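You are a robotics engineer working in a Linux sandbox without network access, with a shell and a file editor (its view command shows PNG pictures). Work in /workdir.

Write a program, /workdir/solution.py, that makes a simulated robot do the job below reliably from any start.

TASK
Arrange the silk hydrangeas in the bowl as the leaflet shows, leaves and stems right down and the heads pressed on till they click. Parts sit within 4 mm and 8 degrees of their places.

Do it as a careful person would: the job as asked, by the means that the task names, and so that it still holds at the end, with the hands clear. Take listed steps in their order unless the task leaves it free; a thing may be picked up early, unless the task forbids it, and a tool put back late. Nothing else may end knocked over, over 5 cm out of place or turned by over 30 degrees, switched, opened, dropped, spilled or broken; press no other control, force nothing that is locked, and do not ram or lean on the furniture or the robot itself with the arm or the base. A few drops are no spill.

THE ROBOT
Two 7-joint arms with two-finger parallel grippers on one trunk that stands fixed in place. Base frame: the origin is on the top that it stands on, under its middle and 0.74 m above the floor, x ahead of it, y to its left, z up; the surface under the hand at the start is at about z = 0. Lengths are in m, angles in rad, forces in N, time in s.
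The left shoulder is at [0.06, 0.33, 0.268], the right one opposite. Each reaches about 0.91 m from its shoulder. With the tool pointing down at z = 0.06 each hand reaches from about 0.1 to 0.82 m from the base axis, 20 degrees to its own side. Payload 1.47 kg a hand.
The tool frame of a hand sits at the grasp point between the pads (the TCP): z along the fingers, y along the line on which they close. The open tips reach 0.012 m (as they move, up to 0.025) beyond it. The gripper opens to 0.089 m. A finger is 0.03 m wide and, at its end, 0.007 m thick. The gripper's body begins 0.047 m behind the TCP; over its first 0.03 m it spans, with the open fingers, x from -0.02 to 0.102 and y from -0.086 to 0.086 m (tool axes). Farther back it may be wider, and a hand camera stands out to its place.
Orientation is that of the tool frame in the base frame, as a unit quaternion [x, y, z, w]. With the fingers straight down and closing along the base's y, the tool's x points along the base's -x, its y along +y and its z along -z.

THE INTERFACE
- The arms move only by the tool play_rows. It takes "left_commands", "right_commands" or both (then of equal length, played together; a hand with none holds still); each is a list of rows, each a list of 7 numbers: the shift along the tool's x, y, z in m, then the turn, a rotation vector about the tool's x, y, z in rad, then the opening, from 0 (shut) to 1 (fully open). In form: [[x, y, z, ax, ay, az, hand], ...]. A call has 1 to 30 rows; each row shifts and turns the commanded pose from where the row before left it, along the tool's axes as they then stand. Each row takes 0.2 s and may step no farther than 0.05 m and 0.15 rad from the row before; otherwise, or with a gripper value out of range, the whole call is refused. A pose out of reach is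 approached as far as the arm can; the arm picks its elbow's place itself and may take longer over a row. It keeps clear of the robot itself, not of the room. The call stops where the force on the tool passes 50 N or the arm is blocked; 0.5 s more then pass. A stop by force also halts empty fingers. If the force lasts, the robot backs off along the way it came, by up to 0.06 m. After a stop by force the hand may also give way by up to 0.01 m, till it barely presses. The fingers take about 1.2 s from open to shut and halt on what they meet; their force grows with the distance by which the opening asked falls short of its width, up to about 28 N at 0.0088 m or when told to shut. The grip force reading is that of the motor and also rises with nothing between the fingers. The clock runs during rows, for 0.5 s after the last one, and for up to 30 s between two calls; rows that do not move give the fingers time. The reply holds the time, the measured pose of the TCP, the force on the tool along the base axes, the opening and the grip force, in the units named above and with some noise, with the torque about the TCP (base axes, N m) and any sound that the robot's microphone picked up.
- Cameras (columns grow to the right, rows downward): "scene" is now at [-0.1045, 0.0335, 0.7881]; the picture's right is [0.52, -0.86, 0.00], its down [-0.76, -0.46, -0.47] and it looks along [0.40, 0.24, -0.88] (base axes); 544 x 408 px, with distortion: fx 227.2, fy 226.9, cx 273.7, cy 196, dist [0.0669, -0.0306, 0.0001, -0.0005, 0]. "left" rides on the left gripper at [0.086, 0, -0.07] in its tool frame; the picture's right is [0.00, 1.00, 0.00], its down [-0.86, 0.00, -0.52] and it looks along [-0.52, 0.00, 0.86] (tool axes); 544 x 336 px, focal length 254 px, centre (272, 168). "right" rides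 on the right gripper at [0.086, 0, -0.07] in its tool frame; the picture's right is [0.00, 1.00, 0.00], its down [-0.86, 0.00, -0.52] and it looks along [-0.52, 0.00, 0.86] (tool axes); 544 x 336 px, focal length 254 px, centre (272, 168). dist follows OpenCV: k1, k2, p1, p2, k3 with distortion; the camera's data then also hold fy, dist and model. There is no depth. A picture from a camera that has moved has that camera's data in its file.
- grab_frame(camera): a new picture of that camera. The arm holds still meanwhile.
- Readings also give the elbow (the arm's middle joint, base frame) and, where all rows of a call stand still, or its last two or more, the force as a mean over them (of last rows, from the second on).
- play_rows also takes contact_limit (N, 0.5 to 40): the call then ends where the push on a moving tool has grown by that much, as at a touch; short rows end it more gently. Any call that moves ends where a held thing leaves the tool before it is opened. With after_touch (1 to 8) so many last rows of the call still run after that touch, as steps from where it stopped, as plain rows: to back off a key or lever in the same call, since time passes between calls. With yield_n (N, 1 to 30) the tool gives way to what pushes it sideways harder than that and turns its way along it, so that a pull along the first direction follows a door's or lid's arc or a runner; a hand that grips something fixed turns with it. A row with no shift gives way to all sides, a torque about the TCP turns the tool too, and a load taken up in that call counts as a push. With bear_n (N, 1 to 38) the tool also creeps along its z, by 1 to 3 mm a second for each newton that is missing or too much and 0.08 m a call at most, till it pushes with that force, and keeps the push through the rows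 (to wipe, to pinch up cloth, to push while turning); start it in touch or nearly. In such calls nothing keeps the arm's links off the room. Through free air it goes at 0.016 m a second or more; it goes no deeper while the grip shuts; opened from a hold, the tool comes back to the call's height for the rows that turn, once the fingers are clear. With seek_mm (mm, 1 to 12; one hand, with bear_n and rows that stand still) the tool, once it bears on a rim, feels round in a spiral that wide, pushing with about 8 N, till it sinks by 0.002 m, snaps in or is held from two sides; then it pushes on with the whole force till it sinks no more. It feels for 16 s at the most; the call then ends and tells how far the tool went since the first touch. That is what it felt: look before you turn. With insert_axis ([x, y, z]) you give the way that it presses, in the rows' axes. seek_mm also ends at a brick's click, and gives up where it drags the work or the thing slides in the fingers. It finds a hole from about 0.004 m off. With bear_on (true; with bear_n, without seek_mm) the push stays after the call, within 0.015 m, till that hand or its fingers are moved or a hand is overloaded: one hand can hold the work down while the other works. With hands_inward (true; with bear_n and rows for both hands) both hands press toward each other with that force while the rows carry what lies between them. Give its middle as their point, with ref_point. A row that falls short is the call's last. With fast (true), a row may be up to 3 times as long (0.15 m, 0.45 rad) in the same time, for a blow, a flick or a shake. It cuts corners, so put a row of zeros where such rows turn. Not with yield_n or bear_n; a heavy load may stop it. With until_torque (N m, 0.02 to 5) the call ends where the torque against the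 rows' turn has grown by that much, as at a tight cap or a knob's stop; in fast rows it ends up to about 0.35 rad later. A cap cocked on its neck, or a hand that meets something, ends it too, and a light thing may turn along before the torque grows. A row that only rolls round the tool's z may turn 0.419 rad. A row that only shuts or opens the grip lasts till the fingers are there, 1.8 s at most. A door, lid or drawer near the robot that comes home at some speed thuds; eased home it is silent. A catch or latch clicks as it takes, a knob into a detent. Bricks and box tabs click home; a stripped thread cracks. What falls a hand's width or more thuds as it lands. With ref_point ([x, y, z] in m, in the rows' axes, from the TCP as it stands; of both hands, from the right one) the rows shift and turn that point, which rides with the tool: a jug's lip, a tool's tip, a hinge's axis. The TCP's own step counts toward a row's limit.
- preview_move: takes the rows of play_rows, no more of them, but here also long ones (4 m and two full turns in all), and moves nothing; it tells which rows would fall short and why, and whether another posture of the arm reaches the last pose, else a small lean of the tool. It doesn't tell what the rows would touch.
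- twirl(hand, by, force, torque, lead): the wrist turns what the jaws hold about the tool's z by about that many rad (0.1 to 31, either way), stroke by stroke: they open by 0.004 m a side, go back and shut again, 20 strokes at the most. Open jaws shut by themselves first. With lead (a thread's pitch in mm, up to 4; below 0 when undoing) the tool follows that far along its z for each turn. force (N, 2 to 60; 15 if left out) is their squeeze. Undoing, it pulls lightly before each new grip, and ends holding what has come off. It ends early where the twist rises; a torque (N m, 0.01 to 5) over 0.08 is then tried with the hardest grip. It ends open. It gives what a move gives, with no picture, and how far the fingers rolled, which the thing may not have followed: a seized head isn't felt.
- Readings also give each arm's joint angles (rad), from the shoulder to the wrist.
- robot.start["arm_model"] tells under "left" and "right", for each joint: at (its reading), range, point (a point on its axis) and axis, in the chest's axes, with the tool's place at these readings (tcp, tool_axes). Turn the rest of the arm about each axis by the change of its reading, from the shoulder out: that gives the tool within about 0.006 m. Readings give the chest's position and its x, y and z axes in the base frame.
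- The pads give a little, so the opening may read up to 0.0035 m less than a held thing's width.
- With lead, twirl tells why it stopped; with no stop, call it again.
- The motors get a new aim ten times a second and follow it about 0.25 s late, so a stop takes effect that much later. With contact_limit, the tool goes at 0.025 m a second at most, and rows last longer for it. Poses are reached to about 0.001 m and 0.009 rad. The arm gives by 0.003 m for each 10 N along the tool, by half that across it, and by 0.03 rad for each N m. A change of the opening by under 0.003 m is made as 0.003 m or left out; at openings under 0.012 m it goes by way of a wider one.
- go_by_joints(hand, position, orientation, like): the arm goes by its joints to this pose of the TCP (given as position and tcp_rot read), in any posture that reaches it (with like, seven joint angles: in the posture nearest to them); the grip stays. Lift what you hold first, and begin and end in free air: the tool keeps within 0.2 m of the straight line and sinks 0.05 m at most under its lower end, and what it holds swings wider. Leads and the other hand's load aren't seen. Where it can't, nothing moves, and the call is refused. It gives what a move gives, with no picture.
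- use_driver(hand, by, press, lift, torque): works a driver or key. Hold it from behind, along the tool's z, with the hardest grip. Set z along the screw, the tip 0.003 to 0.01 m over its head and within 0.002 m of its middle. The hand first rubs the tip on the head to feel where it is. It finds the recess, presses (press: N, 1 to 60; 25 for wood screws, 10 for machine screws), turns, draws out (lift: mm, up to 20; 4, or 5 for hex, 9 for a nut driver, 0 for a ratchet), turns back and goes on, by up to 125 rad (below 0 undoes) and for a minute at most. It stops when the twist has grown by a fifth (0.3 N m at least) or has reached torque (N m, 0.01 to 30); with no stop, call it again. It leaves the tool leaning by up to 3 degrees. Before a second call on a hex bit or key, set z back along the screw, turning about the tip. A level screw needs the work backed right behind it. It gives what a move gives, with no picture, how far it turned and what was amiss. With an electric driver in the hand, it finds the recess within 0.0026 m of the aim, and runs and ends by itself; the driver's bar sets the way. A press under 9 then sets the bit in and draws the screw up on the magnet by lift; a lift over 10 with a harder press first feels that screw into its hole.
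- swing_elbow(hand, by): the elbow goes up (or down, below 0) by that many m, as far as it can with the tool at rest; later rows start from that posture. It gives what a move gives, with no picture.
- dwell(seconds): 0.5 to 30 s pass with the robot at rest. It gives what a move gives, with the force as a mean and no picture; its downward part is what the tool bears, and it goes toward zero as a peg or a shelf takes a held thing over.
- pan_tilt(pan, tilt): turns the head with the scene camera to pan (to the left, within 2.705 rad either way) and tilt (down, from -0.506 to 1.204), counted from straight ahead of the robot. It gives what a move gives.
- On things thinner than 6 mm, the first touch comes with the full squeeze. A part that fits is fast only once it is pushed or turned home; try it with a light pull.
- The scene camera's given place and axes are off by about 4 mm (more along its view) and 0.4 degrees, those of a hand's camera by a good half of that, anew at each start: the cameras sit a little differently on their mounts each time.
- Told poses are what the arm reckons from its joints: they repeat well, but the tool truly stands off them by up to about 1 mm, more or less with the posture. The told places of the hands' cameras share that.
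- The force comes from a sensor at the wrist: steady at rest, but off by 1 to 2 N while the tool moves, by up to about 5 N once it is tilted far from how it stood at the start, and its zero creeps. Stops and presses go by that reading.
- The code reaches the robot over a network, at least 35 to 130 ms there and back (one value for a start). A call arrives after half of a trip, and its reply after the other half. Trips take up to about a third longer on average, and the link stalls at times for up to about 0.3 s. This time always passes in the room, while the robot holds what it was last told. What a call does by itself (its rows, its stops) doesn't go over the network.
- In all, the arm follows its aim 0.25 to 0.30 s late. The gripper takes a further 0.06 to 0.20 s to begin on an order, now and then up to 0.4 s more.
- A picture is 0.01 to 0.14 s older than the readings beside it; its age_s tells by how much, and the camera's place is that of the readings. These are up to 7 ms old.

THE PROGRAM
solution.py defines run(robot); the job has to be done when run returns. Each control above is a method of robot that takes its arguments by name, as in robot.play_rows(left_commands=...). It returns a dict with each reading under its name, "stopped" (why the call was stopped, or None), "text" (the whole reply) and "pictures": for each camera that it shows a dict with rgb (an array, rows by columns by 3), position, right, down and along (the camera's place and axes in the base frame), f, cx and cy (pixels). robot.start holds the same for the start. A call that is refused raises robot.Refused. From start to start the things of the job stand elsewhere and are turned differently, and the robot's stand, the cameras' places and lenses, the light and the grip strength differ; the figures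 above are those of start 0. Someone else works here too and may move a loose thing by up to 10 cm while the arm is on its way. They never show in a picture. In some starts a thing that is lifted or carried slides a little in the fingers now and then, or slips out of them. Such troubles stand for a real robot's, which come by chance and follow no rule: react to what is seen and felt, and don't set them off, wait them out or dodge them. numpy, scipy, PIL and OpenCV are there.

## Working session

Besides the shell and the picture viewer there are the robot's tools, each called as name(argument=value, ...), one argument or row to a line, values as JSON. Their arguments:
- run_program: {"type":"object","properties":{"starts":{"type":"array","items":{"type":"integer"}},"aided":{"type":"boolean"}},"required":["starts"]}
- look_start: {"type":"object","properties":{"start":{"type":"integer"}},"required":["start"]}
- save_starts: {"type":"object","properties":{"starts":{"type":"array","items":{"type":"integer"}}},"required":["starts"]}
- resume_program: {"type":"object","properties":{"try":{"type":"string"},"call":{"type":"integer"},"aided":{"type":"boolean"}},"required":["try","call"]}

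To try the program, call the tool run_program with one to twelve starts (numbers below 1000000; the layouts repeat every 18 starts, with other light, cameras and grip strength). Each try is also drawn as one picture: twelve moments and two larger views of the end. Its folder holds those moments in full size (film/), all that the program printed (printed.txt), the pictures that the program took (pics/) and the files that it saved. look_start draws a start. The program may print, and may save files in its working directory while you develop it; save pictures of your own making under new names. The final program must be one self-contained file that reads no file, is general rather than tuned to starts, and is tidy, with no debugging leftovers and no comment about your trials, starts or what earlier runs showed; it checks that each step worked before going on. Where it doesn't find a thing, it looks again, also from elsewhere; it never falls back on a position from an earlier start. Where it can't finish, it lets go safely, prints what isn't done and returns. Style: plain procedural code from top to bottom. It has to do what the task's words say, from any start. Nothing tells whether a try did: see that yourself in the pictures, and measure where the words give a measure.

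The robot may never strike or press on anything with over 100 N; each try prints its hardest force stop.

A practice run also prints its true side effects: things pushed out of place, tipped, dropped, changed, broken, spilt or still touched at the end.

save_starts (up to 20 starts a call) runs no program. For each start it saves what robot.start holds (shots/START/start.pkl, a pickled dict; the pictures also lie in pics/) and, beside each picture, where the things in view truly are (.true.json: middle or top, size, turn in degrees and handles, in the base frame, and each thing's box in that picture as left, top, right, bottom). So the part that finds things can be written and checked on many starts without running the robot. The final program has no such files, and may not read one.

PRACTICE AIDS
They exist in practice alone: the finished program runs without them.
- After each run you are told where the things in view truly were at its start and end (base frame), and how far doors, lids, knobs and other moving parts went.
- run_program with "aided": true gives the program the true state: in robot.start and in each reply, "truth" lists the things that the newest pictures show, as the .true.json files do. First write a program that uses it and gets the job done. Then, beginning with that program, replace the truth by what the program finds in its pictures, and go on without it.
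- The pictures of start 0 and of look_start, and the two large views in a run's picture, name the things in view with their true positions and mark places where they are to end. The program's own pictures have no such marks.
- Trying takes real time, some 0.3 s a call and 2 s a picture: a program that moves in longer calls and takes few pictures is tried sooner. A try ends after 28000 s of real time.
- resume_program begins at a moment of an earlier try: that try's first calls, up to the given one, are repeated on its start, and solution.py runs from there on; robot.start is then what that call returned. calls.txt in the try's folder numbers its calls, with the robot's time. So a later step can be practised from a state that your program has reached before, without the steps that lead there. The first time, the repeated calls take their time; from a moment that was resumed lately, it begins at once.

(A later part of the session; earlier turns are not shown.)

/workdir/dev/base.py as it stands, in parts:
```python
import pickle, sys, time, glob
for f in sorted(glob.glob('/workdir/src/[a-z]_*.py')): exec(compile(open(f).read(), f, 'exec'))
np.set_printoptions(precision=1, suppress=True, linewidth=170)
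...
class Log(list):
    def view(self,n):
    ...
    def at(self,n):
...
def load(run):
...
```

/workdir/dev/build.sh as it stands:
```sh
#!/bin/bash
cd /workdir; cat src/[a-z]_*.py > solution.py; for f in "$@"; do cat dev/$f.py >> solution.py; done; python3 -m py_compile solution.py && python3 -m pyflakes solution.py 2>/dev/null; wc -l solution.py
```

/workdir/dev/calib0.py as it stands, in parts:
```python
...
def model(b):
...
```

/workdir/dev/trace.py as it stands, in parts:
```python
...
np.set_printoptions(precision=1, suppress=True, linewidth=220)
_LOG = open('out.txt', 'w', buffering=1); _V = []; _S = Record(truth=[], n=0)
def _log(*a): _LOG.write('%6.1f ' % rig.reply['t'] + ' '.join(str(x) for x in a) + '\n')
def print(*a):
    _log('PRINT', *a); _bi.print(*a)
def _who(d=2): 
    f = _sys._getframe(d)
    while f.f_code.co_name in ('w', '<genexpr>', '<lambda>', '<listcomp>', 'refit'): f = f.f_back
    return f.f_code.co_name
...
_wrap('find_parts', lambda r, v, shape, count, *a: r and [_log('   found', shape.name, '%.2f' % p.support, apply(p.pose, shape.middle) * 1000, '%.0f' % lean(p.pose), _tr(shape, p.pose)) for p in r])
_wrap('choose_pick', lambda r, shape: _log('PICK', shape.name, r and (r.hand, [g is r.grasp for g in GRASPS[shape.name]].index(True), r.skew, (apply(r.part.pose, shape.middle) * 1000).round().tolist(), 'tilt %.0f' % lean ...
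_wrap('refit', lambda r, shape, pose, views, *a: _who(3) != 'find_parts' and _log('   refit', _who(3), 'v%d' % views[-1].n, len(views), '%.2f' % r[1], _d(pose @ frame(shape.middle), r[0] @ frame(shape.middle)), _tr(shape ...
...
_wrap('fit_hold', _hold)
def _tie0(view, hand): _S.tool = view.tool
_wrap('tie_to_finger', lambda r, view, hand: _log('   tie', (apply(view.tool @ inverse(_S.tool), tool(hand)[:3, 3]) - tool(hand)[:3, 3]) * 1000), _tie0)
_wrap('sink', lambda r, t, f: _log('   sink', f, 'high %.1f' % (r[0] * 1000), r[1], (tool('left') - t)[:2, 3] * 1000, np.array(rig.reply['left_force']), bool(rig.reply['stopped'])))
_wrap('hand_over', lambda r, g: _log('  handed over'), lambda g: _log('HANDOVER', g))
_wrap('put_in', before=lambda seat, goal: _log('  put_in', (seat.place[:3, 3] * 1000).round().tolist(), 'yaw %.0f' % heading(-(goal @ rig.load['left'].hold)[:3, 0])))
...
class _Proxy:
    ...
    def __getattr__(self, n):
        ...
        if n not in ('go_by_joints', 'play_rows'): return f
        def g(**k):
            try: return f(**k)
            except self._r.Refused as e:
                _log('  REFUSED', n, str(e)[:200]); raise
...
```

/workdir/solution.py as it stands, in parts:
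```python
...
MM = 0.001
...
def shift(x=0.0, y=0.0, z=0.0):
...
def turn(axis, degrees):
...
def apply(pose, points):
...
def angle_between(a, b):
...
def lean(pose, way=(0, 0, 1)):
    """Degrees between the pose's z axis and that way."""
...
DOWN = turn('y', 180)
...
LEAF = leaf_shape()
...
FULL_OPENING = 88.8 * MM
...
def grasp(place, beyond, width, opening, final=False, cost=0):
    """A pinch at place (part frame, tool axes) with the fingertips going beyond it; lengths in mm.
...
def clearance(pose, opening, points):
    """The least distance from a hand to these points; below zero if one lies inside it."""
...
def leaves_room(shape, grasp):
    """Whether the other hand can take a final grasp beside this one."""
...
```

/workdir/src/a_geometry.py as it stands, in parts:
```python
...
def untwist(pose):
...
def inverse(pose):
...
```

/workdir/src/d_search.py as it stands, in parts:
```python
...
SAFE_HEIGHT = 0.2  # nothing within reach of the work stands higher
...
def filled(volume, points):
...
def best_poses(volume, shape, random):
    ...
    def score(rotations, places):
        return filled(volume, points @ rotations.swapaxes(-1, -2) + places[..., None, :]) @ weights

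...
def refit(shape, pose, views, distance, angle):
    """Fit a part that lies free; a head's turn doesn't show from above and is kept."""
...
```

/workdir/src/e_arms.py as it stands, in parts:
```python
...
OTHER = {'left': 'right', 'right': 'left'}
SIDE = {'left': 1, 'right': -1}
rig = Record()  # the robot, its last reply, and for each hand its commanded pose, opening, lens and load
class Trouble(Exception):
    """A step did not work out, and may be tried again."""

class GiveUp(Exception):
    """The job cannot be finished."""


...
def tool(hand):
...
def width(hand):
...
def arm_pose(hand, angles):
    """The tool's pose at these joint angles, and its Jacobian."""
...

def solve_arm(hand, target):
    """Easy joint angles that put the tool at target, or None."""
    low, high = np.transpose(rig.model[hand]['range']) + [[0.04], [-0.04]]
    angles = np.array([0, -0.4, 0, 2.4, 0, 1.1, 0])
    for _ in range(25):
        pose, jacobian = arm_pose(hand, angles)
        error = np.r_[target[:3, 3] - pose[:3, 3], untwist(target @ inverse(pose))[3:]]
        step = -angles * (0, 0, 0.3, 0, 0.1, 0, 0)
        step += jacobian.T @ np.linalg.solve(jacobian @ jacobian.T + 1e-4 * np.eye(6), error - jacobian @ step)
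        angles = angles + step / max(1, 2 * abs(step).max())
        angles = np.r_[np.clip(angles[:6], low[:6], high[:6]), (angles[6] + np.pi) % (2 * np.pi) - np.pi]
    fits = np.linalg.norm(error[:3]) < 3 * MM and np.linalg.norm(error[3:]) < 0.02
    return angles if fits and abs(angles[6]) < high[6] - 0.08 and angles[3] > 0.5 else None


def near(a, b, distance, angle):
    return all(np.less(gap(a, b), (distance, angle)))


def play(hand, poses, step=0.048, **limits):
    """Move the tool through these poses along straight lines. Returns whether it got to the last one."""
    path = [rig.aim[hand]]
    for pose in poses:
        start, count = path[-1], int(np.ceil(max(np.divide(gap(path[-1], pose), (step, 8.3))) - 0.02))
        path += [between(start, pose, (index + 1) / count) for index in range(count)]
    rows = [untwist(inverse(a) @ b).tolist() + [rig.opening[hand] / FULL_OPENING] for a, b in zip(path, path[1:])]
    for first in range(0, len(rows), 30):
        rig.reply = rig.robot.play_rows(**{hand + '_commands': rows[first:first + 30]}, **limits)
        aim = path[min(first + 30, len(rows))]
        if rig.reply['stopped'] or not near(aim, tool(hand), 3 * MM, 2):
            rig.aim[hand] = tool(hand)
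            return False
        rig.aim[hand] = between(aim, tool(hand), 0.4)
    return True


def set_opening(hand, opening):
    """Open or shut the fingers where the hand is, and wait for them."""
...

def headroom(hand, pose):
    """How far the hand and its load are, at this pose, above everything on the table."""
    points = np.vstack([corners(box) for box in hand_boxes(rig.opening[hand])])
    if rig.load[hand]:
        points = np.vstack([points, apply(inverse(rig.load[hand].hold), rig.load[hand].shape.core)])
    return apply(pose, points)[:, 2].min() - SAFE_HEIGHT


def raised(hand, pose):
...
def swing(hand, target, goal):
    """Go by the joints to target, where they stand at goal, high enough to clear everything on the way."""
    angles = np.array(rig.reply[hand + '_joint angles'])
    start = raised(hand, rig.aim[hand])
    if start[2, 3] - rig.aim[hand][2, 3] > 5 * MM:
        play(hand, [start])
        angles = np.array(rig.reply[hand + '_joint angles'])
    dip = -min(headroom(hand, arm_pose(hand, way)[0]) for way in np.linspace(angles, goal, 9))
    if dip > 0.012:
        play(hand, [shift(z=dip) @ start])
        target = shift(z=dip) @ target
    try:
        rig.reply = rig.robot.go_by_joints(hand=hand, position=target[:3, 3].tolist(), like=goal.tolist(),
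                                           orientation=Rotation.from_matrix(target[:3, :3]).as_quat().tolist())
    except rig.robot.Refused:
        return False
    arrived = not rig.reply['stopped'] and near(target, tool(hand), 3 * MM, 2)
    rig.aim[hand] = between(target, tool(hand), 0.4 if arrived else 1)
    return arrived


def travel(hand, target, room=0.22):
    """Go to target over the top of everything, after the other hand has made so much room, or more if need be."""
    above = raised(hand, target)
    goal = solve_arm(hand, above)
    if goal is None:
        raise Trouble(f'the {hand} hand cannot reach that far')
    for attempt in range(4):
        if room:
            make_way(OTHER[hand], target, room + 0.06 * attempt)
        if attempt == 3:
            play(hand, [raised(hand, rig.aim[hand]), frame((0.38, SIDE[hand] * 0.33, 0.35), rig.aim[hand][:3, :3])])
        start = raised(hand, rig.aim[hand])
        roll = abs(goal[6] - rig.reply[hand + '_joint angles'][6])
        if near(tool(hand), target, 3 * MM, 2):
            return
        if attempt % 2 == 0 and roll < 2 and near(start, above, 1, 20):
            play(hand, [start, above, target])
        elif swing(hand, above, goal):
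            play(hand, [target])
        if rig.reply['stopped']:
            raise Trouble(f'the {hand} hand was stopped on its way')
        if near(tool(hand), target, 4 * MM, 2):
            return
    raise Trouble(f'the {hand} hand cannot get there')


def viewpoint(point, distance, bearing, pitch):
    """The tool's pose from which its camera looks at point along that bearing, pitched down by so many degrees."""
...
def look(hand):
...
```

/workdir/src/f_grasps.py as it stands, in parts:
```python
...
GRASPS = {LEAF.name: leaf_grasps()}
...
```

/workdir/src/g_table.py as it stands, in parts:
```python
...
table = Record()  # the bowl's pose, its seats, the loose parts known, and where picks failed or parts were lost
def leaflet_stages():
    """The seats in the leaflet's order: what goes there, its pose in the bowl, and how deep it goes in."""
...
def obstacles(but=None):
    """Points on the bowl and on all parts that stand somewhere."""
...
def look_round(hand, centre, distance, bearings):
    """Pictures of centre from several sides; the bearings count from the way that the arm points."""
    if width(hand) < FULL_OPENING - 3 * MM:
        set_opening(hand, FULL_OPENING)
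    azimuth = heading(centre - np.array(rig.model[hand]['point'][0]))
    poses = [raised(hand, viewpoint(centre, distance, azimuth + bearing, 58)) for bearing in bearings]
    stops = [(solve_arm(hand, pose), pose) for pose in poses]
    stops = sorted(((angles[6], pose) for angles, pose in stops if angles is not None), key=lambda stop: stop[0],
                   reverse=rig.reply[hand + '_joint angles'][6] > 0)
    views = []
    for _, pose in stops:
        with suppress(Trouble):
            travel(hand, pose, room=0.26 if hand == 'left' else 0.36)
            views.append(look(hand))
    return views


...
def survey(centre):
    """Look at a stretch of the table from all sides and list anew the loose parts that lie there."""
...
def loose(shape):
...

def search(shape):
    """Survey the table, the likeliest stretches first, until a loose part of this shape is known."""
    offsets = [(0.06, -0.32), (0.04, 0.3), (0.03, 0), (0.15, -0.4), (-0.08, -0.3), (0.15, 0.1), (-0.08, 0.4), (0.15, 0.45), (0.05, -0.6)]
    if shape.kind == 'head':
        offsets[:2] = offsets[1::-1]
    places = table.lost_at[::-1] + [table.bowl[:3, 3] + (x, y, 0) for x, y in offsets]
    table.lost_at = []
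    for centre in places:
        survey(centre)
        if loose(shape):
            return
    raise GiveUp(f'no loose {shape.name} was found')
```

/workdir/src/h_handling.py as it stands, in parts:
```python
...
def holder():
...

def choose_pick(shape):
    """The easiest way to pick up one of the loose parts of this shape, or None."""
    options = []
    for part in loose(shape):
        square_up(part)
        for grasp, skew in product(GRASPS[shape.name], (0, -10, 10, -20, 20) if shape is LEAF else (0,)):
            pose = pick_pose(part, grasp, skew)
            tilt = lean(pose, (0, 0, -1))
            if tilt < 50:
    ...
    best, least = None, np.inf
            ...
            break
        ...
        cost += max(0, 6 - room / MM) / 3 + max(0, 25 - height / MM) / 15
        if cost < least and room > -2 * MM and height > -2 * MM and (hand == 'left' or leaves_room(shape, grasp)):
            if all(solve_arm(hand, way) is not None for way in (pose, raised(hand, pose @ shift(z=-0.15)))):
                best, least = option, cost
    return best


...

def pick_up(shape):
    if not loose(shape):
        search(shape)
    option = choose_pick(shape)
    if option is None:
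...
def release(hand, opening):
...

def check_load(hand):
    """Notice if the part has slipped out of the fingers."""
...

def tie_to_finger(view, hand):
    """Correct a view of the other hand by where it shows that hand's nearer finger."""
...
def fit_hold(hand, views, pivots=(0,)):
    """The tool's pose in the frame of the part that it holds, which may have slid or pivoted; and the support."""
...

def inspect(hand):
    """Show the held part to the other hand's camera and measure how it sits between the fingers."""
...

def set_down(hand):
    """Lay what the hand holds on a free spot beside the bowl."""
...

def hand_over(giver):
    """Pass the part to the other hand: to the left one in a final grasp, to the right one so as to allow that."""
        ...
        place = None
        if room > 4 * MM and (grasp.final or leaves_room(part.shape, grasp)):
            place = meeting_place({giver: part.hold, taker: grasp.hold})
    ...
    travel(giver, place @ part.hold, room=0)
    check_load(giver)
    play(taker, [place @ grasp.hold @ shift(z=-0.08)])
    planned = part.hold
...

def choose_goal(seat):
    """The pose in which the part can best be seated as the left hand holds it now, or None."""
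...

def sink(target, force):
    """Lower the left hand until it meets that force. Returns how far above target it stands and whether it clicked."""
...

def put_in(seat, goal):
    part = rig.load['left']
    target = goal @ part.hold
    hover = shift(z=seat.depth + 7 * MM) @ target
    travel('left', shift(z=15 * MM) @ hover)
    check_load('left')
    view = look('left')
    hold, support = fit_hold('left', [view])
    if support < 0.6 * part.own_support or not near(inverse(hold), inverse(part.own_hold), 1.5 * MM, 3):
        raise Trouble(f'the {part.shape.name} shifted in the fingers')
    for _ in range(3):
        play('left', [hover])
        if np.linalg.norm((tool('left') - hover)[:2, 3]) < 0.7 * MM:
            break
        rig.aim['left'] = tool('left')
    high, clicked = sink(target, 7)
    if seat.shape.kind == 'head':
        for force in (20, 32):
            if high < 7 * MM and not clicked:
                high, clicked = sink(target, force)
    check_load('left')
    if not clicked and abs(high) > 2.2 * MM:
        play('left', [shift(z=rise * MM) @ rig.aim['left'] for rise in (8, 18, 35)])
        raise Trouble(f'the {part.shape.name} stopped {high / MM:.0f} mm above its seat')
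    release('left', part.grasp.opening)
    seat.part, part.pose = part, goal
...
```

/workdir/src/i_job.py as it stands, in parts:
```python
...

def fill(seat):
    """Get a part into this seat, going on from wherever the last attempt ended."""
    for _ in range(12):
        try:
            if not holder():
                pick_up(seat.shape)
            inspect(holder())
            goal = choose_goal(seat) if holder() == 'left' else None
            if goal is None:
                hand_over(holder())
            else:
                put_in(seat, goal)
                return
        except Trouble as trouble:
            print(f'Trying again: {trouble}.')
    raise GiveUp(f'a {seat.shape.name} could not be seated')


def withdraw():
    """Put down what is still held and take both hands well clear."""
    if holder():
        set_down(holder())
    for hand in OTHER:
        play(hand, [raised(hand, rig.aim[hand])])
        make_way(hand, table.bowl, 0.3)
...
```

```bash
cd /workdir; cat > dev/u2.py <<'E'
exec(open('/workdir/dev/base.py').read())
L=load('011_start1'); L.at(12)
np.set_printoptions(precision=2)
def sa(hand,target,m=0.04,seed=0.3):
    low, high = np.transpose(rig.model[hand]['range']) + [[m], [-m]]
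    angles = np.array([0, -0.4, seed, 2.4, 0, 1.1, 0])
    for _ in range(30):
        pose, jacobian = arm_pose(hand, angles)
        error = np.r_[target[:3, 3] - pose[:3, 3], untwist(target @ inverse(pose))[3:]]
        def go(J):
            step = -angles * (0, 0, 0.3, 0, 0.1, 0, 0)
            return step + J.T @ np.linalg.solve(J @ J.T + 1e-4 * np.eye(6), error - J @ step)
        step=go(jacobian)
        free=~((angles>=high)&(step>0)|(angles<=low)&(step<0))
        if not free.all(): step=go(jacobian*free)
        angles = angles + step / max(1, 2 * abs(step).max())
        angles = np.r_[np.clip(angles[:6], low[:6], high[:6]), (angles[6] + np.pi) % (2 * np.pi) - np.pi]
    return angles,error*1000
st=leaflet_stages()
for s,g in ((st[0][0],GRASPS['leaf'][0]),(st[0][1],GRASPS['leaf'][0]),(st[2][3],GRASPS['short stem'][6]),(st[3][0],GRASPS['white head'][6])):
    t=table.bowl@s.place@g.hold
    for seed in (0,0.5,-0.5): print(s.shape.name,t[:3,3],*sa('left',t,0.02,seed))
import glob
for f in sorted(glob.glob('/workdir/runs/00[78]*/log.pkl'))[:3]:
    for l in pickle.load(open(f,'rb')):
        r=l['read']
        if r['left_joint angles'][3]>3.0: print(l['tag'],r['left_position'],r['left_joint angles'])
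E
python3 dev/u2.py
```

```text
leaf [0.24 0.32 0.11] [ 0.4  -1.15 -0.49  3.14 -0.49  1.15 -0.12] [-0.6   0.03 -0.52 -0.02 -0.18 -0.  ]
leaf [0.24 0.32 0.11] [-0.3  -1.15  0.49  3.14  0.49  1.15 -0.82] [-0.6   0.03 -0.52  0.01 -0.18 -0.  ]
leaf [0.24 0.32 0.11] [ 0.4  -1.15 -0.49  3.14 -0.49  1.15 -0.12] [-0.6   0.03 -0.52 -0.02 -0.18 -0.  ]
leaf [0.24 0.25 0.11] [ 0.4  -0.96  0.01  3.12  0.01  0.98  0.93] [-0. -0.  0.  0. -0.  0.]
leaf [0.24 0.25 0.11] [ 0.4  -0.96  0.01  3.12  0.01  0.98  0.93] [-0. -0.  0.  0. -0.  0.]
leaf [0.24 0.25 0.11] [ 0.4  -0.96  0.    3.12  0.    0.98  0.93] [-0. -0.  0.  0. -0.  0.]
short stem [0.24 0.29 0.11] [ 0.33 -1.07 -0.13  3.14 -0.13  1.07 -2.81] [-0.57  0.14 -0.5  -0.05 -0.18 -0.  ]
short stem [0.24 0.29 0.11] [ 0.33 -1.07 -0.13  3.14 -0.13  1.07 -2.81] [-0.57  0.14 -0.5  -0.05 -0.18 -0.  ]
short stem [0.24 0.29 0.11] [-0.08 -1.12  0.43  3.13  0.42  1.13  3.07] [-0.02 -0.12 -0.03  0.03 -0.01  0.02]
white head [0.24 0.29 0.14] [ 0.22 -1.12  0.01  3.06  0.01  1.2   1.8 ] [-0. -0.  0.  0. -0.  0.]
white head [0.24 0.29 0.14] [ 0.22 -1.12  0.02  3.06  0.02  1.2   1.8 ] [-0. -0.  0.  0. -0.  0.]
white head [0.24 0.29 0.14] [ 0.23 -1.12  0.01  3.06  0.01  1.2   1.8 ] [-0. -0.  0.  0. -0.  0.]
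leaf over [0.2365, 0.3219, 0.1372] [0.412, -1.216, -0.415, 3.075, -0.405, 1.279, -0.138]
leaf over [0.2369, 0.2522, 0.1369] [0.508, -1.037, -0.106, 3.054, -0.103, 1.124, 1.016]
stem over [0.2385, 0.2868, 0.1452] [0.485, -1.148, -0.272, 3.053, -0.262, 1.229, 0.457]
head over [0.2364, 0.2874, 0.1631] [0.356, -1.145, -0.117, 3.012, -0.112, 1.276, 0.34]
leaf over [0.236, 0.3213, 0.1367] [0.349, -1.204, -0.349, 3.084, -0.34, 1.257, -0.195]
leaf over [0.2369, 0.2525, 0.1366] [0.426, -1.037, -0.009, 3.058, -0.014, 1.119, 0.948]
stem over [0.2373, 0.2876, 0.1438] [0.463, -1.145, -0.248, 3.058, -0.244, 1.225, 0.445]
head over [0.2365, 0.287, 0.1624] [0.351, -1.15, -0.11, 3.018, -0.106, 1.271, 0.333]
leaf over [0.2349, 0.3215, 0.1366] [0.185, -1.176, -0.164, 3.094, -0.159, 1.222, -0.344]
leaf over [0.2364, 0.2537, 0.1359] [0.321, -1.045, 0.105, 3.06, 0.099, 1.124, 0.852]
stem over [0.2367, 0.2877, 0.1439] [0.351, -1.127, -0.12, 3.061, -0.122, 1.208, 0.337]
head over [0.2371, 0.2878, 0.1629] [0.232, -1.138, 0.002, 3.014, 0.002, 1.265, 0.227]
```

```bash
cd /workdir; python3 - <<'E'
import re
def sub(p,a,b):
    s=open(p).read(); assert a in s,(p,a); open(p,'w').write(s.replace(a,b))
def between(p,a,b,new):
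    s=open(p).read(); i=s.index(a); j=s.index(b,i) if b else len(s); open(p,'w').write(s[:i]+new+s[j:])
between('src/e_arms.py','def solve_arm(','def near(','''def solve_arm(hand, target):
    """Easy joint angles that put the tool at target, or None."""
    low, high = np.transpose(rig.model[hand]['range']) + [[0.02], [-0.02]]
    angles = np.array([0, -0.4, -0.3 * SIDE[hand], 2.4, 0, 1.1, 0])
    for _ in range(25):
        pose, jacobian = arm_pose(hand, angles)
        error = np.r_[target[:3, 3] - pose[:3, 3], untwist(target @ inverse(pose))[3:]]
        for _ in range(2):
            step = -angles * (0, 0, 0.3, 0, 0.1, 0, 0)
            step += jacobian.T @ np.linalg.solve(jacobian @ jacobian.T + 1e-4 * np.eye(6), error - jacobian @ step)
            jacobian = jacobian * ~((angles >= high) & (step > 0) | (angles <= low) & (step < 0))
        angles = angles + step / max(1, 2 * abs(step).max())
        angles = np.r_[np.clip(angles[:6], low[:6], high[:6]), (angles[6] + np.pi) % (2 * np.pi) - np.pi]
    fits = np.linalg.norm(error[:3]) < 3 * MM and np.linalg.norm(error[3:]) < 0.02
    return angles if fits and abs(angles[6]) < high[6] - 0.1 and angles[3] > 0.5 else None


''')
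sub('src/e_arms.py','''def play(hand, poses''','''def take_reply(reply):
    """Keep a move's reply, and notice if a part has slipped out of the fingers."""
    rig.reply = reply
    for hand, part in rig.load.items():
        told = f'({hand} hand): the held thing left' in reply['text']
        if part and (told or width(hand) < part.grasp.width - 5 * MM):
            rig.aim = {each: tool(each) for each in OTHER}
            lose(hand)


def lose(hand):
    part, rig.load[hand] = rig.load[hand], None
    table.lost_at.append(tool(hand)[:3, 3])
    raise Trouble(f'the {part.shape.name} slipped out of the {hand} hand')


def play(hand, poses''')
sub('src/e_arms.py',"rig.reply = rig.robot.play_rows(**{hand + '_commands': rows[first:first + 30]}, **limits)","take_reply(rig.robot.play_rows(**{hand + '_commands': rows[first:first + 30]}, **limits))")
sub('src/e_arms.py','''        rig.reply = rig.robot.go_by_joints(hand=hand, position=target[:3, 3].tolist(), like=goal.tolist(),
                                           orientation=Rotation.from_matrix(target[:3, :3]).as_quat().tolist())''','''        take_reply(rig.robot.go_by_joints(hand=hand, position=target[:3, 3].tolist(), like=goal.tolist(),
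                                          orientation=Rotation.from_matrix(target[:3, :3]).as_quat().tolist()))''')
sub('src/g_table.py','''        with suppress(Trouble):
''','''        with suppress(Trouble):
''')
p='src/h_handling.py'
between(p,'def check_load(','def tie_to_finger(','')
between(p,'def inspect(','def set_down(','''def look_at_load(hand, pivots=(0,)):
    """Measure the hold with both hands' cameras, as the hands stand."""
    side = look(OTHER[hand])
    tie_to_finger(side, hand)
    return fit_hold(hand, [side, look(hand)], pivots)


def inspect(hand, pose):
    """Hold the part at that pose of the tool, and measure with the other hand's camera how it sits in the fingers."""
    part, other = rig.load[hand], OTHER[hand]
    travel(hand, pose)
    rig.opening[other] = FULL_OPENING
    spot = np.r_[(pose @ inverse(part.hold))[:2, 3], SAFE_HEIGHT - 0.035]
    for bearing in (90, 125, 70) if abs(pose[1, 1]) > 0.6 else (125, 70, 100):
        try:
            travel(other, viewpoint(spot, 0.23, bearing * SIDE[hand], 10), room=0)
        except Blocked:
            continue
        hold, support = look_at_load(hand, range(-70, 71, 10))
        if support > 0.4:
            part.hold = hold
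            return
    if width(hand) < 3 * MM and part.grasp.width < 3 * MM:
        lose(hand)
    set_down(hand)
    raise Trouble(f'the {part.shape.name} in the {hand} hand could not be made out')


''')
sub(p,"    check_load(giver)\n","")
sub(p,"def hand_over(giver):","def hand_over(giver, seat):")
sub(p,"if room > 4 * MM and (grasp.final or leaves_room(part.shape, grasp)):","if room > 4 * MM and (choose_goal(seat, grasp, grasp.hold) if grasp.final else leaves_room(part.shape, grasp)):")
between(p,'def choose_goal(','def sink(','')
sub(p,'def choose_pick(shape):\n    """The easiest way to pick up one of the loose parts of this shape, or None."""\n    options = []','''def choose_goal(seat, grasp, hold):
    """How best to seat a part that the left hand holds so: the part's pose in the seat and a cost, or None."""
    points, options = obstacles(), []
    for spin in (0,) if seat.shape is LEAF else range(0, 360, 15):
        goal = table.bowl @ seat.place @ turn('z', spin)
        pose = goal @ hold
        room = clearance(pose, grasp.opening, points)
        if room > 1 * MM and lean(pose, (0, 0, -1)) < 26:
            options.append((max(0, 8 - room / MM) / 4 + angle_between(pose[:3, 0], (1, 0, 0)) / 180, goal))
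    for cost, goal in sorted(options, key=lambda option: option[0]):
        angles = solve_arm('left', goal @ hold)
        if angles is not None:
            return Record(pose=goal, cost=cost + 8 * max(0, angles[3] - 3))
    return None


def choose_pick(seat):
    """The easiest way to pick up a loose part for this seat, or None."""
    shape, options = seat.shape, []''')
sub(p,'''        if cost < least and room > -2 * MM and height > -2 * MM and (hand == 'left' or leaves_room(shape, grasp)):
            if all(solve_arm(hand, way) is not None for way in (pose, raised(hand, pose @ shift(z=-0.15)))):
                best, least = option, cost
''','''        if cost >= least or min(room, height) < -2 * MM or hand == 'right' and not leaves_room(shape, grasp):
            continue
        if grasp.final and shape is LEAF:
            goal = choose_goal(seat, grasp, grasp.hold)
            cost += goal.cost if goal else 8
        if cost < least and all(solve_arm(hand, way) is not None for way in (pose, raised(hand, pose @ shift(z=-0.15)))):
            best, least = option, cost
''')
sub(p,'''def pick_up(shape):
    if not loose(shape):
        search(shape)
    option = choose_pick(shape)''','''def pick_up(seat):
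    shape = seat.shape
    if not loose(shape):
        search(shape)
    option = choose_pick(seat)''')
between(p,'def put_in(',None,'''def put_in(seat, goal):
    part = rig.load['left']
    target = goal @ part.hold
    hover = shift(z=seat.depth + 7 * MM) @ target
    travel('left', shift(z=5 * MM) @ hover, room=0)
    hold, support = look_at_load('left')
    if support > 0.45 and not near(inverse(hold), inverse(part.hold), 2.5 * MM, 3.5):
        raise Trouble(f'the {part.shape.name} shifted in the fingers')
    for _ in range(3):
        play('left', [hover])
        if np.linalg.norm((tool('left') - hover)[:2, 3]) < 0.7 * MM:
            break
        rig.aim['left'] = tool('left')
    high, clicked = sink(target, 7)
    if seat.shape.kind == 'head':
        for force in (20, 32):
            if high < 7 * MM and not clicked:
                high, clicked = sink(target, force)
    if not clicked and abs(high) > 2.2 * MM:
        play('left', [shift(z=rise * MM) @ rig.aim['left'] for rise in (8, 18, 35)])
        raise Trouble(f'the {part.shape.name} stopped {high / MM:.0f} mm above its seat')
    release('left', part.grasp.opening)
    seat.part, part.pose = part, goal
    refit(part.shape, goal, [look('right'), look('left')], 1.5, 3)
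''')
sub('src/e_arms.py','''class GiveUp(''','''class Blocked(Trouble):
    """A hand could not get to where it was sent."""


class GiveUp(''')
sub('src/e_arms.py',"raise Trouble(f'the {hand} hand cannot","raise Blocked(f'the {hand} hand cannot")
sub('src/g_table.py','suppress(Trouble)','suppress(Blocked)')
between('src/i_job.py','def fill(','def withdraw(','''def fill(seat):
    """Get a part into this seat, going on from wherever the last attempt ended."""
    for _ in range(12):
        try:
            if not holder():
                pick_up(seat)
            hand = holder()
            part = rig.load[hand]
            goal = hand == 'left' and part.grasp.final and choose_goal(seat, part.grasp, part.hold)
            if goal:
                inspect(hand, shift(z=SAFE_HEIGHT - goal.pose[2, 3]) @ goal.pose @ part.hold)
                goal = choose_goal(seat, part.grasp, part.hold)
            else:
                inspect(hand, shift(0.36, 0.1 * SIDE[hand], SAFE_HEIGHT + 0.04) @ turn('z', 205) @ DOWN)
            if goal:
                put_in(seat, goal.pose)
                return
            hand_over(hand, seat)
        except Trouble as trouble:
            print(f'Trying again: {trouble}.')
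    raise GiveUp(f'a {seat.shape.name} could not be seated')


''')
sub('src/d_search.py',"        return filled(volume, points @ rotations.swapaxes(-1, -2) + places[..., None, :]) @ weights",
"        on_its_pin = (rotations[..., 2, 2] < -0.7) & (shape.kind == 'stem')\n        return filled(volume, points @ rotations.swapaxes(-1, -2) + places[..., None, :]) @ weights - on_its_pin")
t='dev/trace.py'
sub(t,"lambda r, shape: _log('PICK', shape.name, r and (r.hand, [g is r.grasp for g in GRASPS[shape.name]].index(True), r.skew, (apply(r.part.pose, shape.middle) * 1000)","lambda r, seat: _log('PICK', seat.shape.name, r and (r.hand, [g is r.grasp for g in GRASPS[seat.shape.name]].index(True), r.skew, (apply(r.part.pose, seat.shape.middle) * 1000)")
sub(t,"lambda r, g: _log('  handed over'), lambda g: _log('HANDOVER', g)","None, lambda g, s: _log('HANDOVER', g)")
sub(t,"'<listcomp>', 'refit')","'<listcomp>', 'refit', 'look_at_load')")
sub(t,'''        def g(**k):
''','''        def g(**k):
            if rig.reply['t'] > _TMAX: raise SystemError('time')
''')
sub(t,"_LOG = open","_TMAX = 800\n_LOG = open")
sub(t,"def _tie0(view, hand): _S.tool = view.tool\n_wrap('tie_to_finger', lambda r, view, hand: _log('   tie', (apply(view.tool @ inverse(_S.tool), tool(hand)[:3, 3]) - tool(hand)[:3, 3]) * 1000), _tie0)\n","")
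sub(t,"    _log('PRINT', *a); _bi.print(*a)","    _log('PRINT', *a)\n    if not a[0].startswith('Trying'): _bi.print(str(a[0])[-300:])")
E
dev/build.sh trace; grep -n "own_view\|own_hold\|check_load\|drop(" solution.py
```

```text
1261 solution.py
```

```bash
cd /workdir; cat > dev/ed.py <<'E'
def sub(p,a,b):
    s=open(p).read(); assert a in s,(p,a); open(p,'w').write(s.replace(a,b))
def between(p,a,b,new):
    s=open(p).read(); i=s.index(a); j=s.index(b,i) if b else len(s); open(p,'w').write(s[:i]+new+s[j:])
A,B,C,D,E_,F,G,H,I=['/workdir/src/'+n+'.py' for n in 'a_geometry b_shapes c_vision d_search e_arms f_grasps g_table h_handling i_job'.split()]
T='/workdir/dev/trace.py'
E
python3 - <<'E'
exec(open('/workdir/dev/ed.py').read())
sub(H,"    rig.opening[other] = FULL_OPENING\n","    open_wide(other)\n")
sub(G,"""    if width(hand) < FULL_OPENING - 3 * MM:
        set_opening(hand, FULL_OPENING)
""","    open_wide(hand)\n")
sub(E_,"def headroom(",'''def open_wide(hand):
    if width(hand) < FULL_OPENING - 3 * MM:
        set_opening(hand, FULL_OPENING)


def headroom(''')
between(G,'def search(',None,'''def search(shape):
    """Survey the places where parts were lost, then the likeliest others until a loose part of this shape is known."""
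    while table.lost_at:
        survey(table.lost_at.pop())
    offsets = [(0.06, -0.32), (0.04, 0.3), (0.03, 0), (0.15, -0.4), (-0.08, -0.3), (0.15, 0.1), (-0.08, 0.4), (0.15, 0.45), (0.05, -0.6)]
    if shape.kind == 'head':
        offsets[:2] = offsets[1::-1]
    while not loose(shape):
        if not offsets:
            raise GiveUp(f'no loose {shape.name} was found')
        survey(table.bowl[:3, 3] + (*offsets.pop(0), 0))
''')
sub(H,"    if not loose(shape):\n        search(shape)\n","    search(shape)\n")
E
dev/build.sh trace
```

```text
1263 solution.py
```

run_program(
  starts=[1,2,0,7,8,5],
  aided=true,
)

```text
start 1: the program ran to its end; ended at 629 s after 499 calls; force stops 0; side effects: none; picture: runs/012_start1/film.png
truly, at the start (base frame, m): hydrangea leaf middle [0.373, 0.032, 0.038], turned 180.0 degrees; hydrangea leaf middle [0.373, -0.032, 0.038], turned 180.0 degrees; hydrangea leaf middle [0.373, -0.096, 0.038], turned 180.0 degrees; hydrangea leaf middle [0.261, 0.032, 0.038], turned 180.0 degrees; hydrangea leaf middle [0.261, -0.032, 0.038], turned 180.0 degrees; hydrangea leaf middle [0.261, -0.096, 0.038], turned 180.0 degrees; long stem middle [0.402, 0.098, 0.07], turned -90.0 degrees; short stem middle [0.222, 0.098, 0.052], turned -90.0 degrees; short stem middle [0.252, 0.098, 0.052], turned -90.0 degrees; short stem middle [0.282, 0.098, 0.052], turned -90.0 degrees; short stem middle [0.312, 0.098, 0.052], turned -90.0 degrees; short stem middle [0.342, 0.098, 0.052], turned -90.0 degrees; short stem middle [0.372, 0.098, 0.052], turned -90.0 degrees; pink hydrangea head middle [0.322, 0.583, 0.049], turned -90.0 degrees; blue hydrangea head middle [0.402, 0.583, 0.049], turned -90.0 degrees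; white hydrangea head middle [0.322, 0.663, 0.049], turned -90.0 degrees
truly, at the end (base frame, m): hydrangea leaf middle [0.195, 0.346, 0.074], turned 150.0 degrees; hydrangea leaf middle [0.399, 0.229, 0.074], turned -30.0 degrees; hydrangea leaf middle [0.298, 0.17, 0.074], turned -90.0 degrees; hydrangea leaf middle [0.196, 0.229, 0.074], turned -150.0 degrees; hydrangea leaf middle [0.399, 0.347, 0.074], turned 30.0 degrees; hydrangea leaf middle [0.298, 0.406, 0.074], turned 90.0 degrees; long stem middle [0.298, 0.288, 0.099], turned -90.0 degrees; short stem middle [0.357, 0.288, 0.081], turned -150.0 degrees; short stem middle [0.328, 0.236, 0.081], turned -53.0 degrees; short stem middle [0.268, 0.236, 0.081], turned -60.0 degrees; short stem middle [0.267, 0.34, 0.081], turned -64.0 degrees; short stem middle [0.238, 0.288, 0.081], turned -149.0 degrees; pink hydrangea head middle [0.297, 0.288, 0.165], turned -90.0 degrees; white hydrangea head middle [0.328, 0.34, 0.129], turned -90.0 degrees; blue hydrangea head middle [0.357, 0.288, 0.129], turned -173.0 degrees; white hydrangea head middle [0.238, 0.288, 0.129], turned -80.0 degrees
The arrangement is complete.

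start 2: the program ran to its end; ended at 650 s after 507 calls; force stops 0; side effects: none; picture: runs/012_start2/film.png
truly, at the start (base frame, m): hydrangea leaf middle [0.373, 0.032, 0.038], turned 180.0 degrees; hydrangea leaf middle [0.373, -0.032, 0.038], turned 180.0 degrees; hydrangea leaf middle [0.373, -0.096, 0.038], turned 180.0 degrees; hydrangea leaf middle [0.261, 0.032, 0.038], turned 180.0 degrees; hydrangea leaf middle [0.261, -0.032, 0.038], turned 180.0 degrees; hydrangea leaf middle [0.261, -0.096, 0.038], turned 180.0 degrees; long stem middle [0.402, 0.098, 0.07], turned -90.0 degrees; short stem middle [0.222, 0.098, 0.052], turned -90.0 degrees; short stem middle [0.252, 0.098, 0.052], turned -90.0 degrees; short stem middle [0.282, 0.098, 0.052], turned -90.0 degrees; short stem middle [0.312, 0.098, 0.052], turned -90.0 degrees; short stem middle [0.342, 0.098, 0.052], turned -90.0 degrees; short stem middle [0.372, 0.098, 0.052], turned -90.0 degrees; pink hydrangea head middle [0.322, 0.583, 0.049], turned -90.0 degrees; white hydrangea head middle [0.242, 0.663, 0.049], turned -90.0 degrees; blue hydrangea head middle [0.402, 0.583, 0.049], turned -90.0 degrees
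truly, at the end (base frame, m): hydrangea leaf middle [0.399, 0.23, 0.074], turned -29.0 degrees; hydrangea leaf middle [0.195, 0.228, 0.074], turned -149.0 degrees; hydrangea leaf middle [0.398, 0.348, 0.074], turned 31.0 degrees; hydrangea leaf middle [0.194, 0.346, 0.074], turned 151.0 degrees; hydrangea leaf middle [0.298, 0.17, 0.074], turned -89.0 degrees; hydrangea leaf middle [0.296, 0.405, 0.074], turned 91.0 degrees; long stem middle [0.296, 0.288, 0.099], turned -89.0 degrees; short stem middle [0.356, 0.288, 0.081], turned -150.0 degrees; short stem middle [0.327, 0.236, 0.081], turned -119.0 degrees; short stem middle [0.267, 0.236, 0.081], turned -60.0 degrees; short stem middle [0.236, 0.287, 0.081], turned -29.0 degrees; pink hydrangea head middle [0.296, 0.288, 0.165], turned -90.0 degrees; white hydrangea head middle [0.236, 0.287, 0.129], turned -90.0 degrees; blue hydrangea head middle [0.357, 0.288, 0.129], turned -180.0 degrees; white hydrangea head middle [0.326, 0.34, 0.129], turned -90.0 degrees; blue hydrangea head middle [0.267, 0.236, 0.129], turned -120.0 degrees
The arrangement is complete.

start 0: the program ran to its end; ended at 805 s after 594 calls; force stops 0; side effects: hy head5 is still touched; picture: runs/012_start0/film.png
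truly, at the start (base frame, m): hydrangea leaf middle [0.407, 0.05, 0.027], turned -1.0 degrees; hydrangea leaf middle [0.373, -0.032, 0.038], turned 180.0 degrees; hydrangea leaf middle [0.373, -0.096, 0.038], turned 180.0 degrees; hydrangea leaf middle [0.261, 0.032, 0.038], turned 180.0 degrees; hydrangea leaf middle [0.261, -0.032, 0.038], turned 180.0 degrees; hydrangea leaf middle [0.244, -0.133, 0.019], turned 30.0 degrees; long stem middle [0.402, 0.098, 0.07], turned -90.0 degrees; short stem middle [0.222, 0.098, 0.052], turned -90.0 degrees; short stem middle [0.252, 0.098, 0.052], turned -90.0 degrees; short stem middle [0.282, 0.098, 0.052], turned -90.0 degrees; short stem middle [0.312, 0.098, 0.052], turned -90.0 degrees; short stem middle [0.342, 0.098, 0.052], turned -90.0 degrees; short stem middle [0.372, 0.098, 0.052], turned -90.0 degrees; pink hydrangea head middle [0.322, 0.583, 0.049], turned -90.0 degrees; blue hydrangea head middle [0.402, 0.583, 0.049], turned -90.0 degrees; white hydrangea head middle [0.322, 0.663, 0.049], turned -90.0 degrees
truly, at the end (base frame, m): hydrangea leaf middle [0.399, 0.346, 0.074], turned 30.0 degrees; hydrangea leaf middle [0.297, 0.406, 0.074], turned 90.0 degrees; hydrangea leaf middle [0.297, 0.17, 0.074], turned -90.0 degrees; hydrangea leaf middle [0.195, 0.347, 0.074], turned 150.0 degrees; hydrangea leaf middle [0.195, 0.229, 0.074], turned -150.0 degrees; hydrangea leaf middle [0.399, 0.229, 0.074], turned -30.0 degrees; long stem middle [0.297, 0.288, 0.099], turned -90.0 degrees; short stem middle [0.267, 0.34, 0.081], turned -115.0 degrees; short stem middle [0.357, 0.288, 0.081], turned -151.0 degrees; short stem middle [0.327, 0.236, 0.081], turned -119.0 degrees; short stem middle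 [0.267, 0.236, 0.081], turned -68.0 degrees; short stem middle [0.237, 0.288, 0.081], turned -29.0 degrees; short stem middle [0.327, 0.34, 0.081], turned -90.0 degrees; pink hydrangea head middle [0.322, 0.583, 0.049], turned -90.0 degrees; white hydrangea head middle [0.533, -0.015, 0.027], turned -93.0 degrees; blue hydrangea head middle [0.402, 0.583, 0.049], turned -90.0 degrees
ning / FULL_OPENING]]})
                ~~~~~~~~~~~~~~~~~~~^^^^^^^^^^^^^^^^^^^^^^^^^^^^^^^^^^^^^^^^^^^^^^^^^^^^^^^^^^^^^^^^^^^^^^
  File "solution.py", line 1255, in g
    if rig.reply['t'] > _TMAX: raise SystemError('time')
                               ^^^^^^^^^^^^^^^^^^^^^^^^^
SystemError: time

start 7: the program ran to its end; ended at 655 s after 509 calls; force stops 0; side effects: none; picture: runs/012_start7/film.png
truly, at the start (base frame, m): hydrangea leaf middle [0.373, 0.032, 0.038], turned -180.0 degrees; hydrangea leaf middle [0.373, -0.032, 0.038], turned -180.0 degrees; hydrangea leaf middle [0.372, -0.179, 0.022], turned -31.0 degrees; hydrangea leaf middle [0.261, 0.032, 0.038], turned -180.0 degrees; hydrangea leaf middle [0.261, -0.032, 0.038], turned -180.0 degrees; hydrangea leaf middle [0.261, -0.096, 0.038], turned -180.0 degrees; long stem middle [0.402, 0.098, 0.07], turned -90.0 degrees; short stem middle [0.312, 0.098, 0.052], turned -90.0 degrees; short stem middle [0.342, 0.098, 0.052], turned -90.0 degrees; short stem middle [0.372, 0.098, 0.052], turned -90.0 degrees; pink hydrangea head middle [0.322, 0.583, 0.049], turned -90.0 degrees; blue hydrangea head middle [0.402, 0.583, 0.049], turned -90.0 degrees; white hydrangea head middle [0.322, 0.663, 0.049], turned -90.0 degrees; white hydrangea head middle [0.322, 0.503, 0.049], turned -90.0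 degrees; purple face cloth middle [0.606, -0.021, 0.027], its own corners [[0.63, 0.092, 0.003], [0.665, -0.027, 0.005], [0.569, -0.134, 0.003], [0.666, 0.002, 0.039]], 22% lying open; flower bowl middle [0.297, 0.288, 0.046], turned -90.0 degrees
truly, at the end (base frame, m): hydrangea leaf middle [0.399, 0.346, 0.074], turned 30.0 degrees; hydrangea leaf middle [0.297, 0.406, 0.074], turned 90.0 degrees; hydrangea leaf middle [0.399, 0.229, 0.074], turned -30.0 degrees; hydrangea leaf middle [0.195, 0.347, 0.074], turned 150.0 degrees; hydrangea leaf middle [0.195, 0.229, 0.074], turned -150.0 degrees; hydrangea leaf middle [0.297, 0.17, 0.074], turned -90.0 degrees; long stem middle [0.298, 0.288, 0.099], turned -90.0 degrees; short stem middle [0.357, 0.288, 0.081], turned -29.0 degrees; short stem middle [0.327, 0.236, 0.081], turned -119.0 degrees; short stem middle [0.267, 0.236, 0.081], turned -61.0 degrees; short stem middle [0.237, 0.288, 0.081], turned -151.0 degrees; short stem middle [0.266, 0.34, 0.081], turned -93.0 degrees; pink hydrangea head middle [0.298, 0.289, 0.165], turned -91.0 degrees; white hydrangea head middle [0.238, 0.288, 0.129], turned -90.0 degrees; blue hydrangea head middle [0.265, 0.339, 0.129], turned -63.0 degrees; white hydrangea head middle [0.327, 0.34, 0.129], turned -90.0 degrees
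The arrangement is complete.

start 8: the program ran to its end; ended at 264 s after 226 calls; force stops 0; side effects: none; picture: runs/012_start8/film.png
truly, at the start (base frame, m): hydrangea leaf middle [0.48, 0.016, 0.016], turned -160.0 degrees; hydrangea leaf middle [0.373, -0.032, 0.038], turned 180.0 degrees; hydrangea leaf middle [0.373, -0.096, 0.038], turned 180.0 degrees; hydrangea leaf middle [0.261, 0.032, 0.038], turned 180.0 degrees; hydrangea leaf middle [0.261, -0.032, 0.038], turned 180.0 degrees; hydrangea leaf middle [0.218, -0.123, 0.009], turned 140.0 degrees; long stem middle [0.402, 0.098, 0.07], turned -90.0 degrees; short stem middle [0.222, 0.098, 0.052], turned -90.0 degrees; short stem middle [0.252, 0.098, 0.052], turned -90.0 degrees; short stem middle [0.282, 0.098, 0.052], turned -90.0 degrees; short stem middle [0.312, 0.098, 0.052], turned -90.0 degrees; short stem middle [0.342, 0.098, 0.052], turned -90.0 degrees; short stem middle [0.372, 0.098, 0.052], turned -90.0 degrees; pink hydrangea head middle [0.322, 0.583, 0.049], turned -90.0 degrees; blue hydrangea head middle [0.402, 0.583, 0.049], turned -90.0 degrees; white hydrangea head middle [0.322, 0.663, 0.049], turned -90.0 degrees
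truly, at the end (base frame, m): hydrangea leaf middle [0.297, 0.17, 0.074], turned -90.0 degrees; hydrangea leaf middle [0.399, 0.347, 0.074], turned 30.0 degrees; hydrangea leaf middle [0.297, 0.406, 0.074], turned 90.0 degrees; hydrangea leaf middle [0.195, 0.229, 0.074], turned -150.0 degrees; hydrangea leaf middle [0.218, -0.123, 0.009], turned 140.0 degrees; long stem middle [0.402, 0.098, 0.07], turned -90.0 degrees; short stem middle [0.222, 0.098, 0.052], turned -90.0 degrees; short stem middle [0.252, 0.098, 0.052], turned -90.0 degrees; short stem middle [0.282, 0.098, 0.052], turned -90.0 degrees; short stem middle [0.312, 0.098, 0.052], turned -90.0 degrees; short stem middle [0.342, 0.098, 0.052], turned -90.0 degrees; short stem middle [0.372, 0.098, 0.052], turned -90.0 degrees; pink hydrangea head middle [0.322, 0.583, 0.049], turned -90.0 degrees; blue hydrangea head middle [0.402, 0.583, 0.049], turned -90.0 degrees; white hydrangea head middle [0.322, 0.663, 0.049], turned -90.0 degrees; blue hydrangea head middle [0.242, 0.503, 0.049], turned -90.0 degrees
Giving up: a leaf could not be seated.
Not in place: leaf, long stem, short stem, short stem, short stem, short stem, short stem, short stem, white head, white head, white head, blue head, blue head, blue head, pink head.

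start 5: the program ran to its end; ended at 687 s after 539 calls; force stops 0; side effects: none; picture: runs/012_start5/film.png
truly, at the start (base frame, m): hydrangea leaf middle [0.47, 0.058, 0.016], turned 169.0 degrees; hydrangea leaf middle [0.373, -0.032, 0.038], turned -180.0 degrees; hydrangea leaf middle [0.373, -0.096, 0.038], turned -180.0 degrees; hydrangea leaf middle [0.261, 0.032, 0.038], turned -180.0 degrees; hydrangea leaf middle [0.261, -0.032, 0.038], turned -180.0 degrees; hydrangea leaf middle [0.261, -0.096, 0.038], turned -180.0 degrees; long stem middle [0.402, 0.098, 0.07], turned -90.0 degrees; short stem middle [0.222, 0.098, 0.052], turned -90.0 degrees; short stem middle [0.252, 0.098, 0.052], turned -90.0 degrees; short stem middle [0.282, 0.098, 0.052], turned -90.0 degrees; short stem middle [0.312, 0.098, 0.052], turned -90.0 degrees; short stem middle [0.342, 0.098, 0.052], turned -90.0 degrees; short stem middle [0.372, 0.098, 0.052], turned -90.0 degrees; pink hydrangea head middle [0.322, 0.583, 0.049], turned -90.0 degrees; white hydrangea head middle [0.242, 0.663, 0.049], turned -90.0 degrees; blue hydrangea head middle [0.402, 0.583, 0.049], turned -90.0 degrees
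truly, at the end (base frame, m): hydrangea leaf middle [0.195, 0.347, 0.074], turned 150.0 degrees; hydrangea leaf middle [0.399, 0.229, 0.074], turned -30.0 degrees; hydrangea leaf middle [0.399, 0.347, 0.074], turned 30.0 degrees; hydrangea leaf middle [0.195, 0.229, 0.074], turned -150.0 degrees; hydrangea leaf middle [0.297, 0.17, 0.074], turned -90.0 degrees; hydrangea leaf middle [0.298, 0.406, 0.074], turned 90.0 degrees; long stem middle [0.297, 0.288, 0.099], turned -90.0 degrees; short stem middle [0.237, 0.288, 0.081], turned -29.0 degrees; short stem middle [0.327, 0.236, 0.081], turned -73.0 degrees; short stem middle [0.267, 0.236, 0.081], turned -61.0 degrees; short stem middle [0.357, 0.288, 0.081], turned -152.0 degrees; pink hydrangea head middle [0.297, 0.288, 0.165], turned -90.0 degrees; white hydrangea head middle [0.237, 0.288, 0.129], turned -90.0 degrees; blue hydrangea head middle [0.357, 0.288, 0.131], turned 174.0 degrees; white hydrangea head middle [0.327, 0.34, 0.129], turned -90.0 degrees; blue hydrangea head middle [0.267, 0.236, 0.129], turned -120.0 degrees
The arrangement is complete.
```

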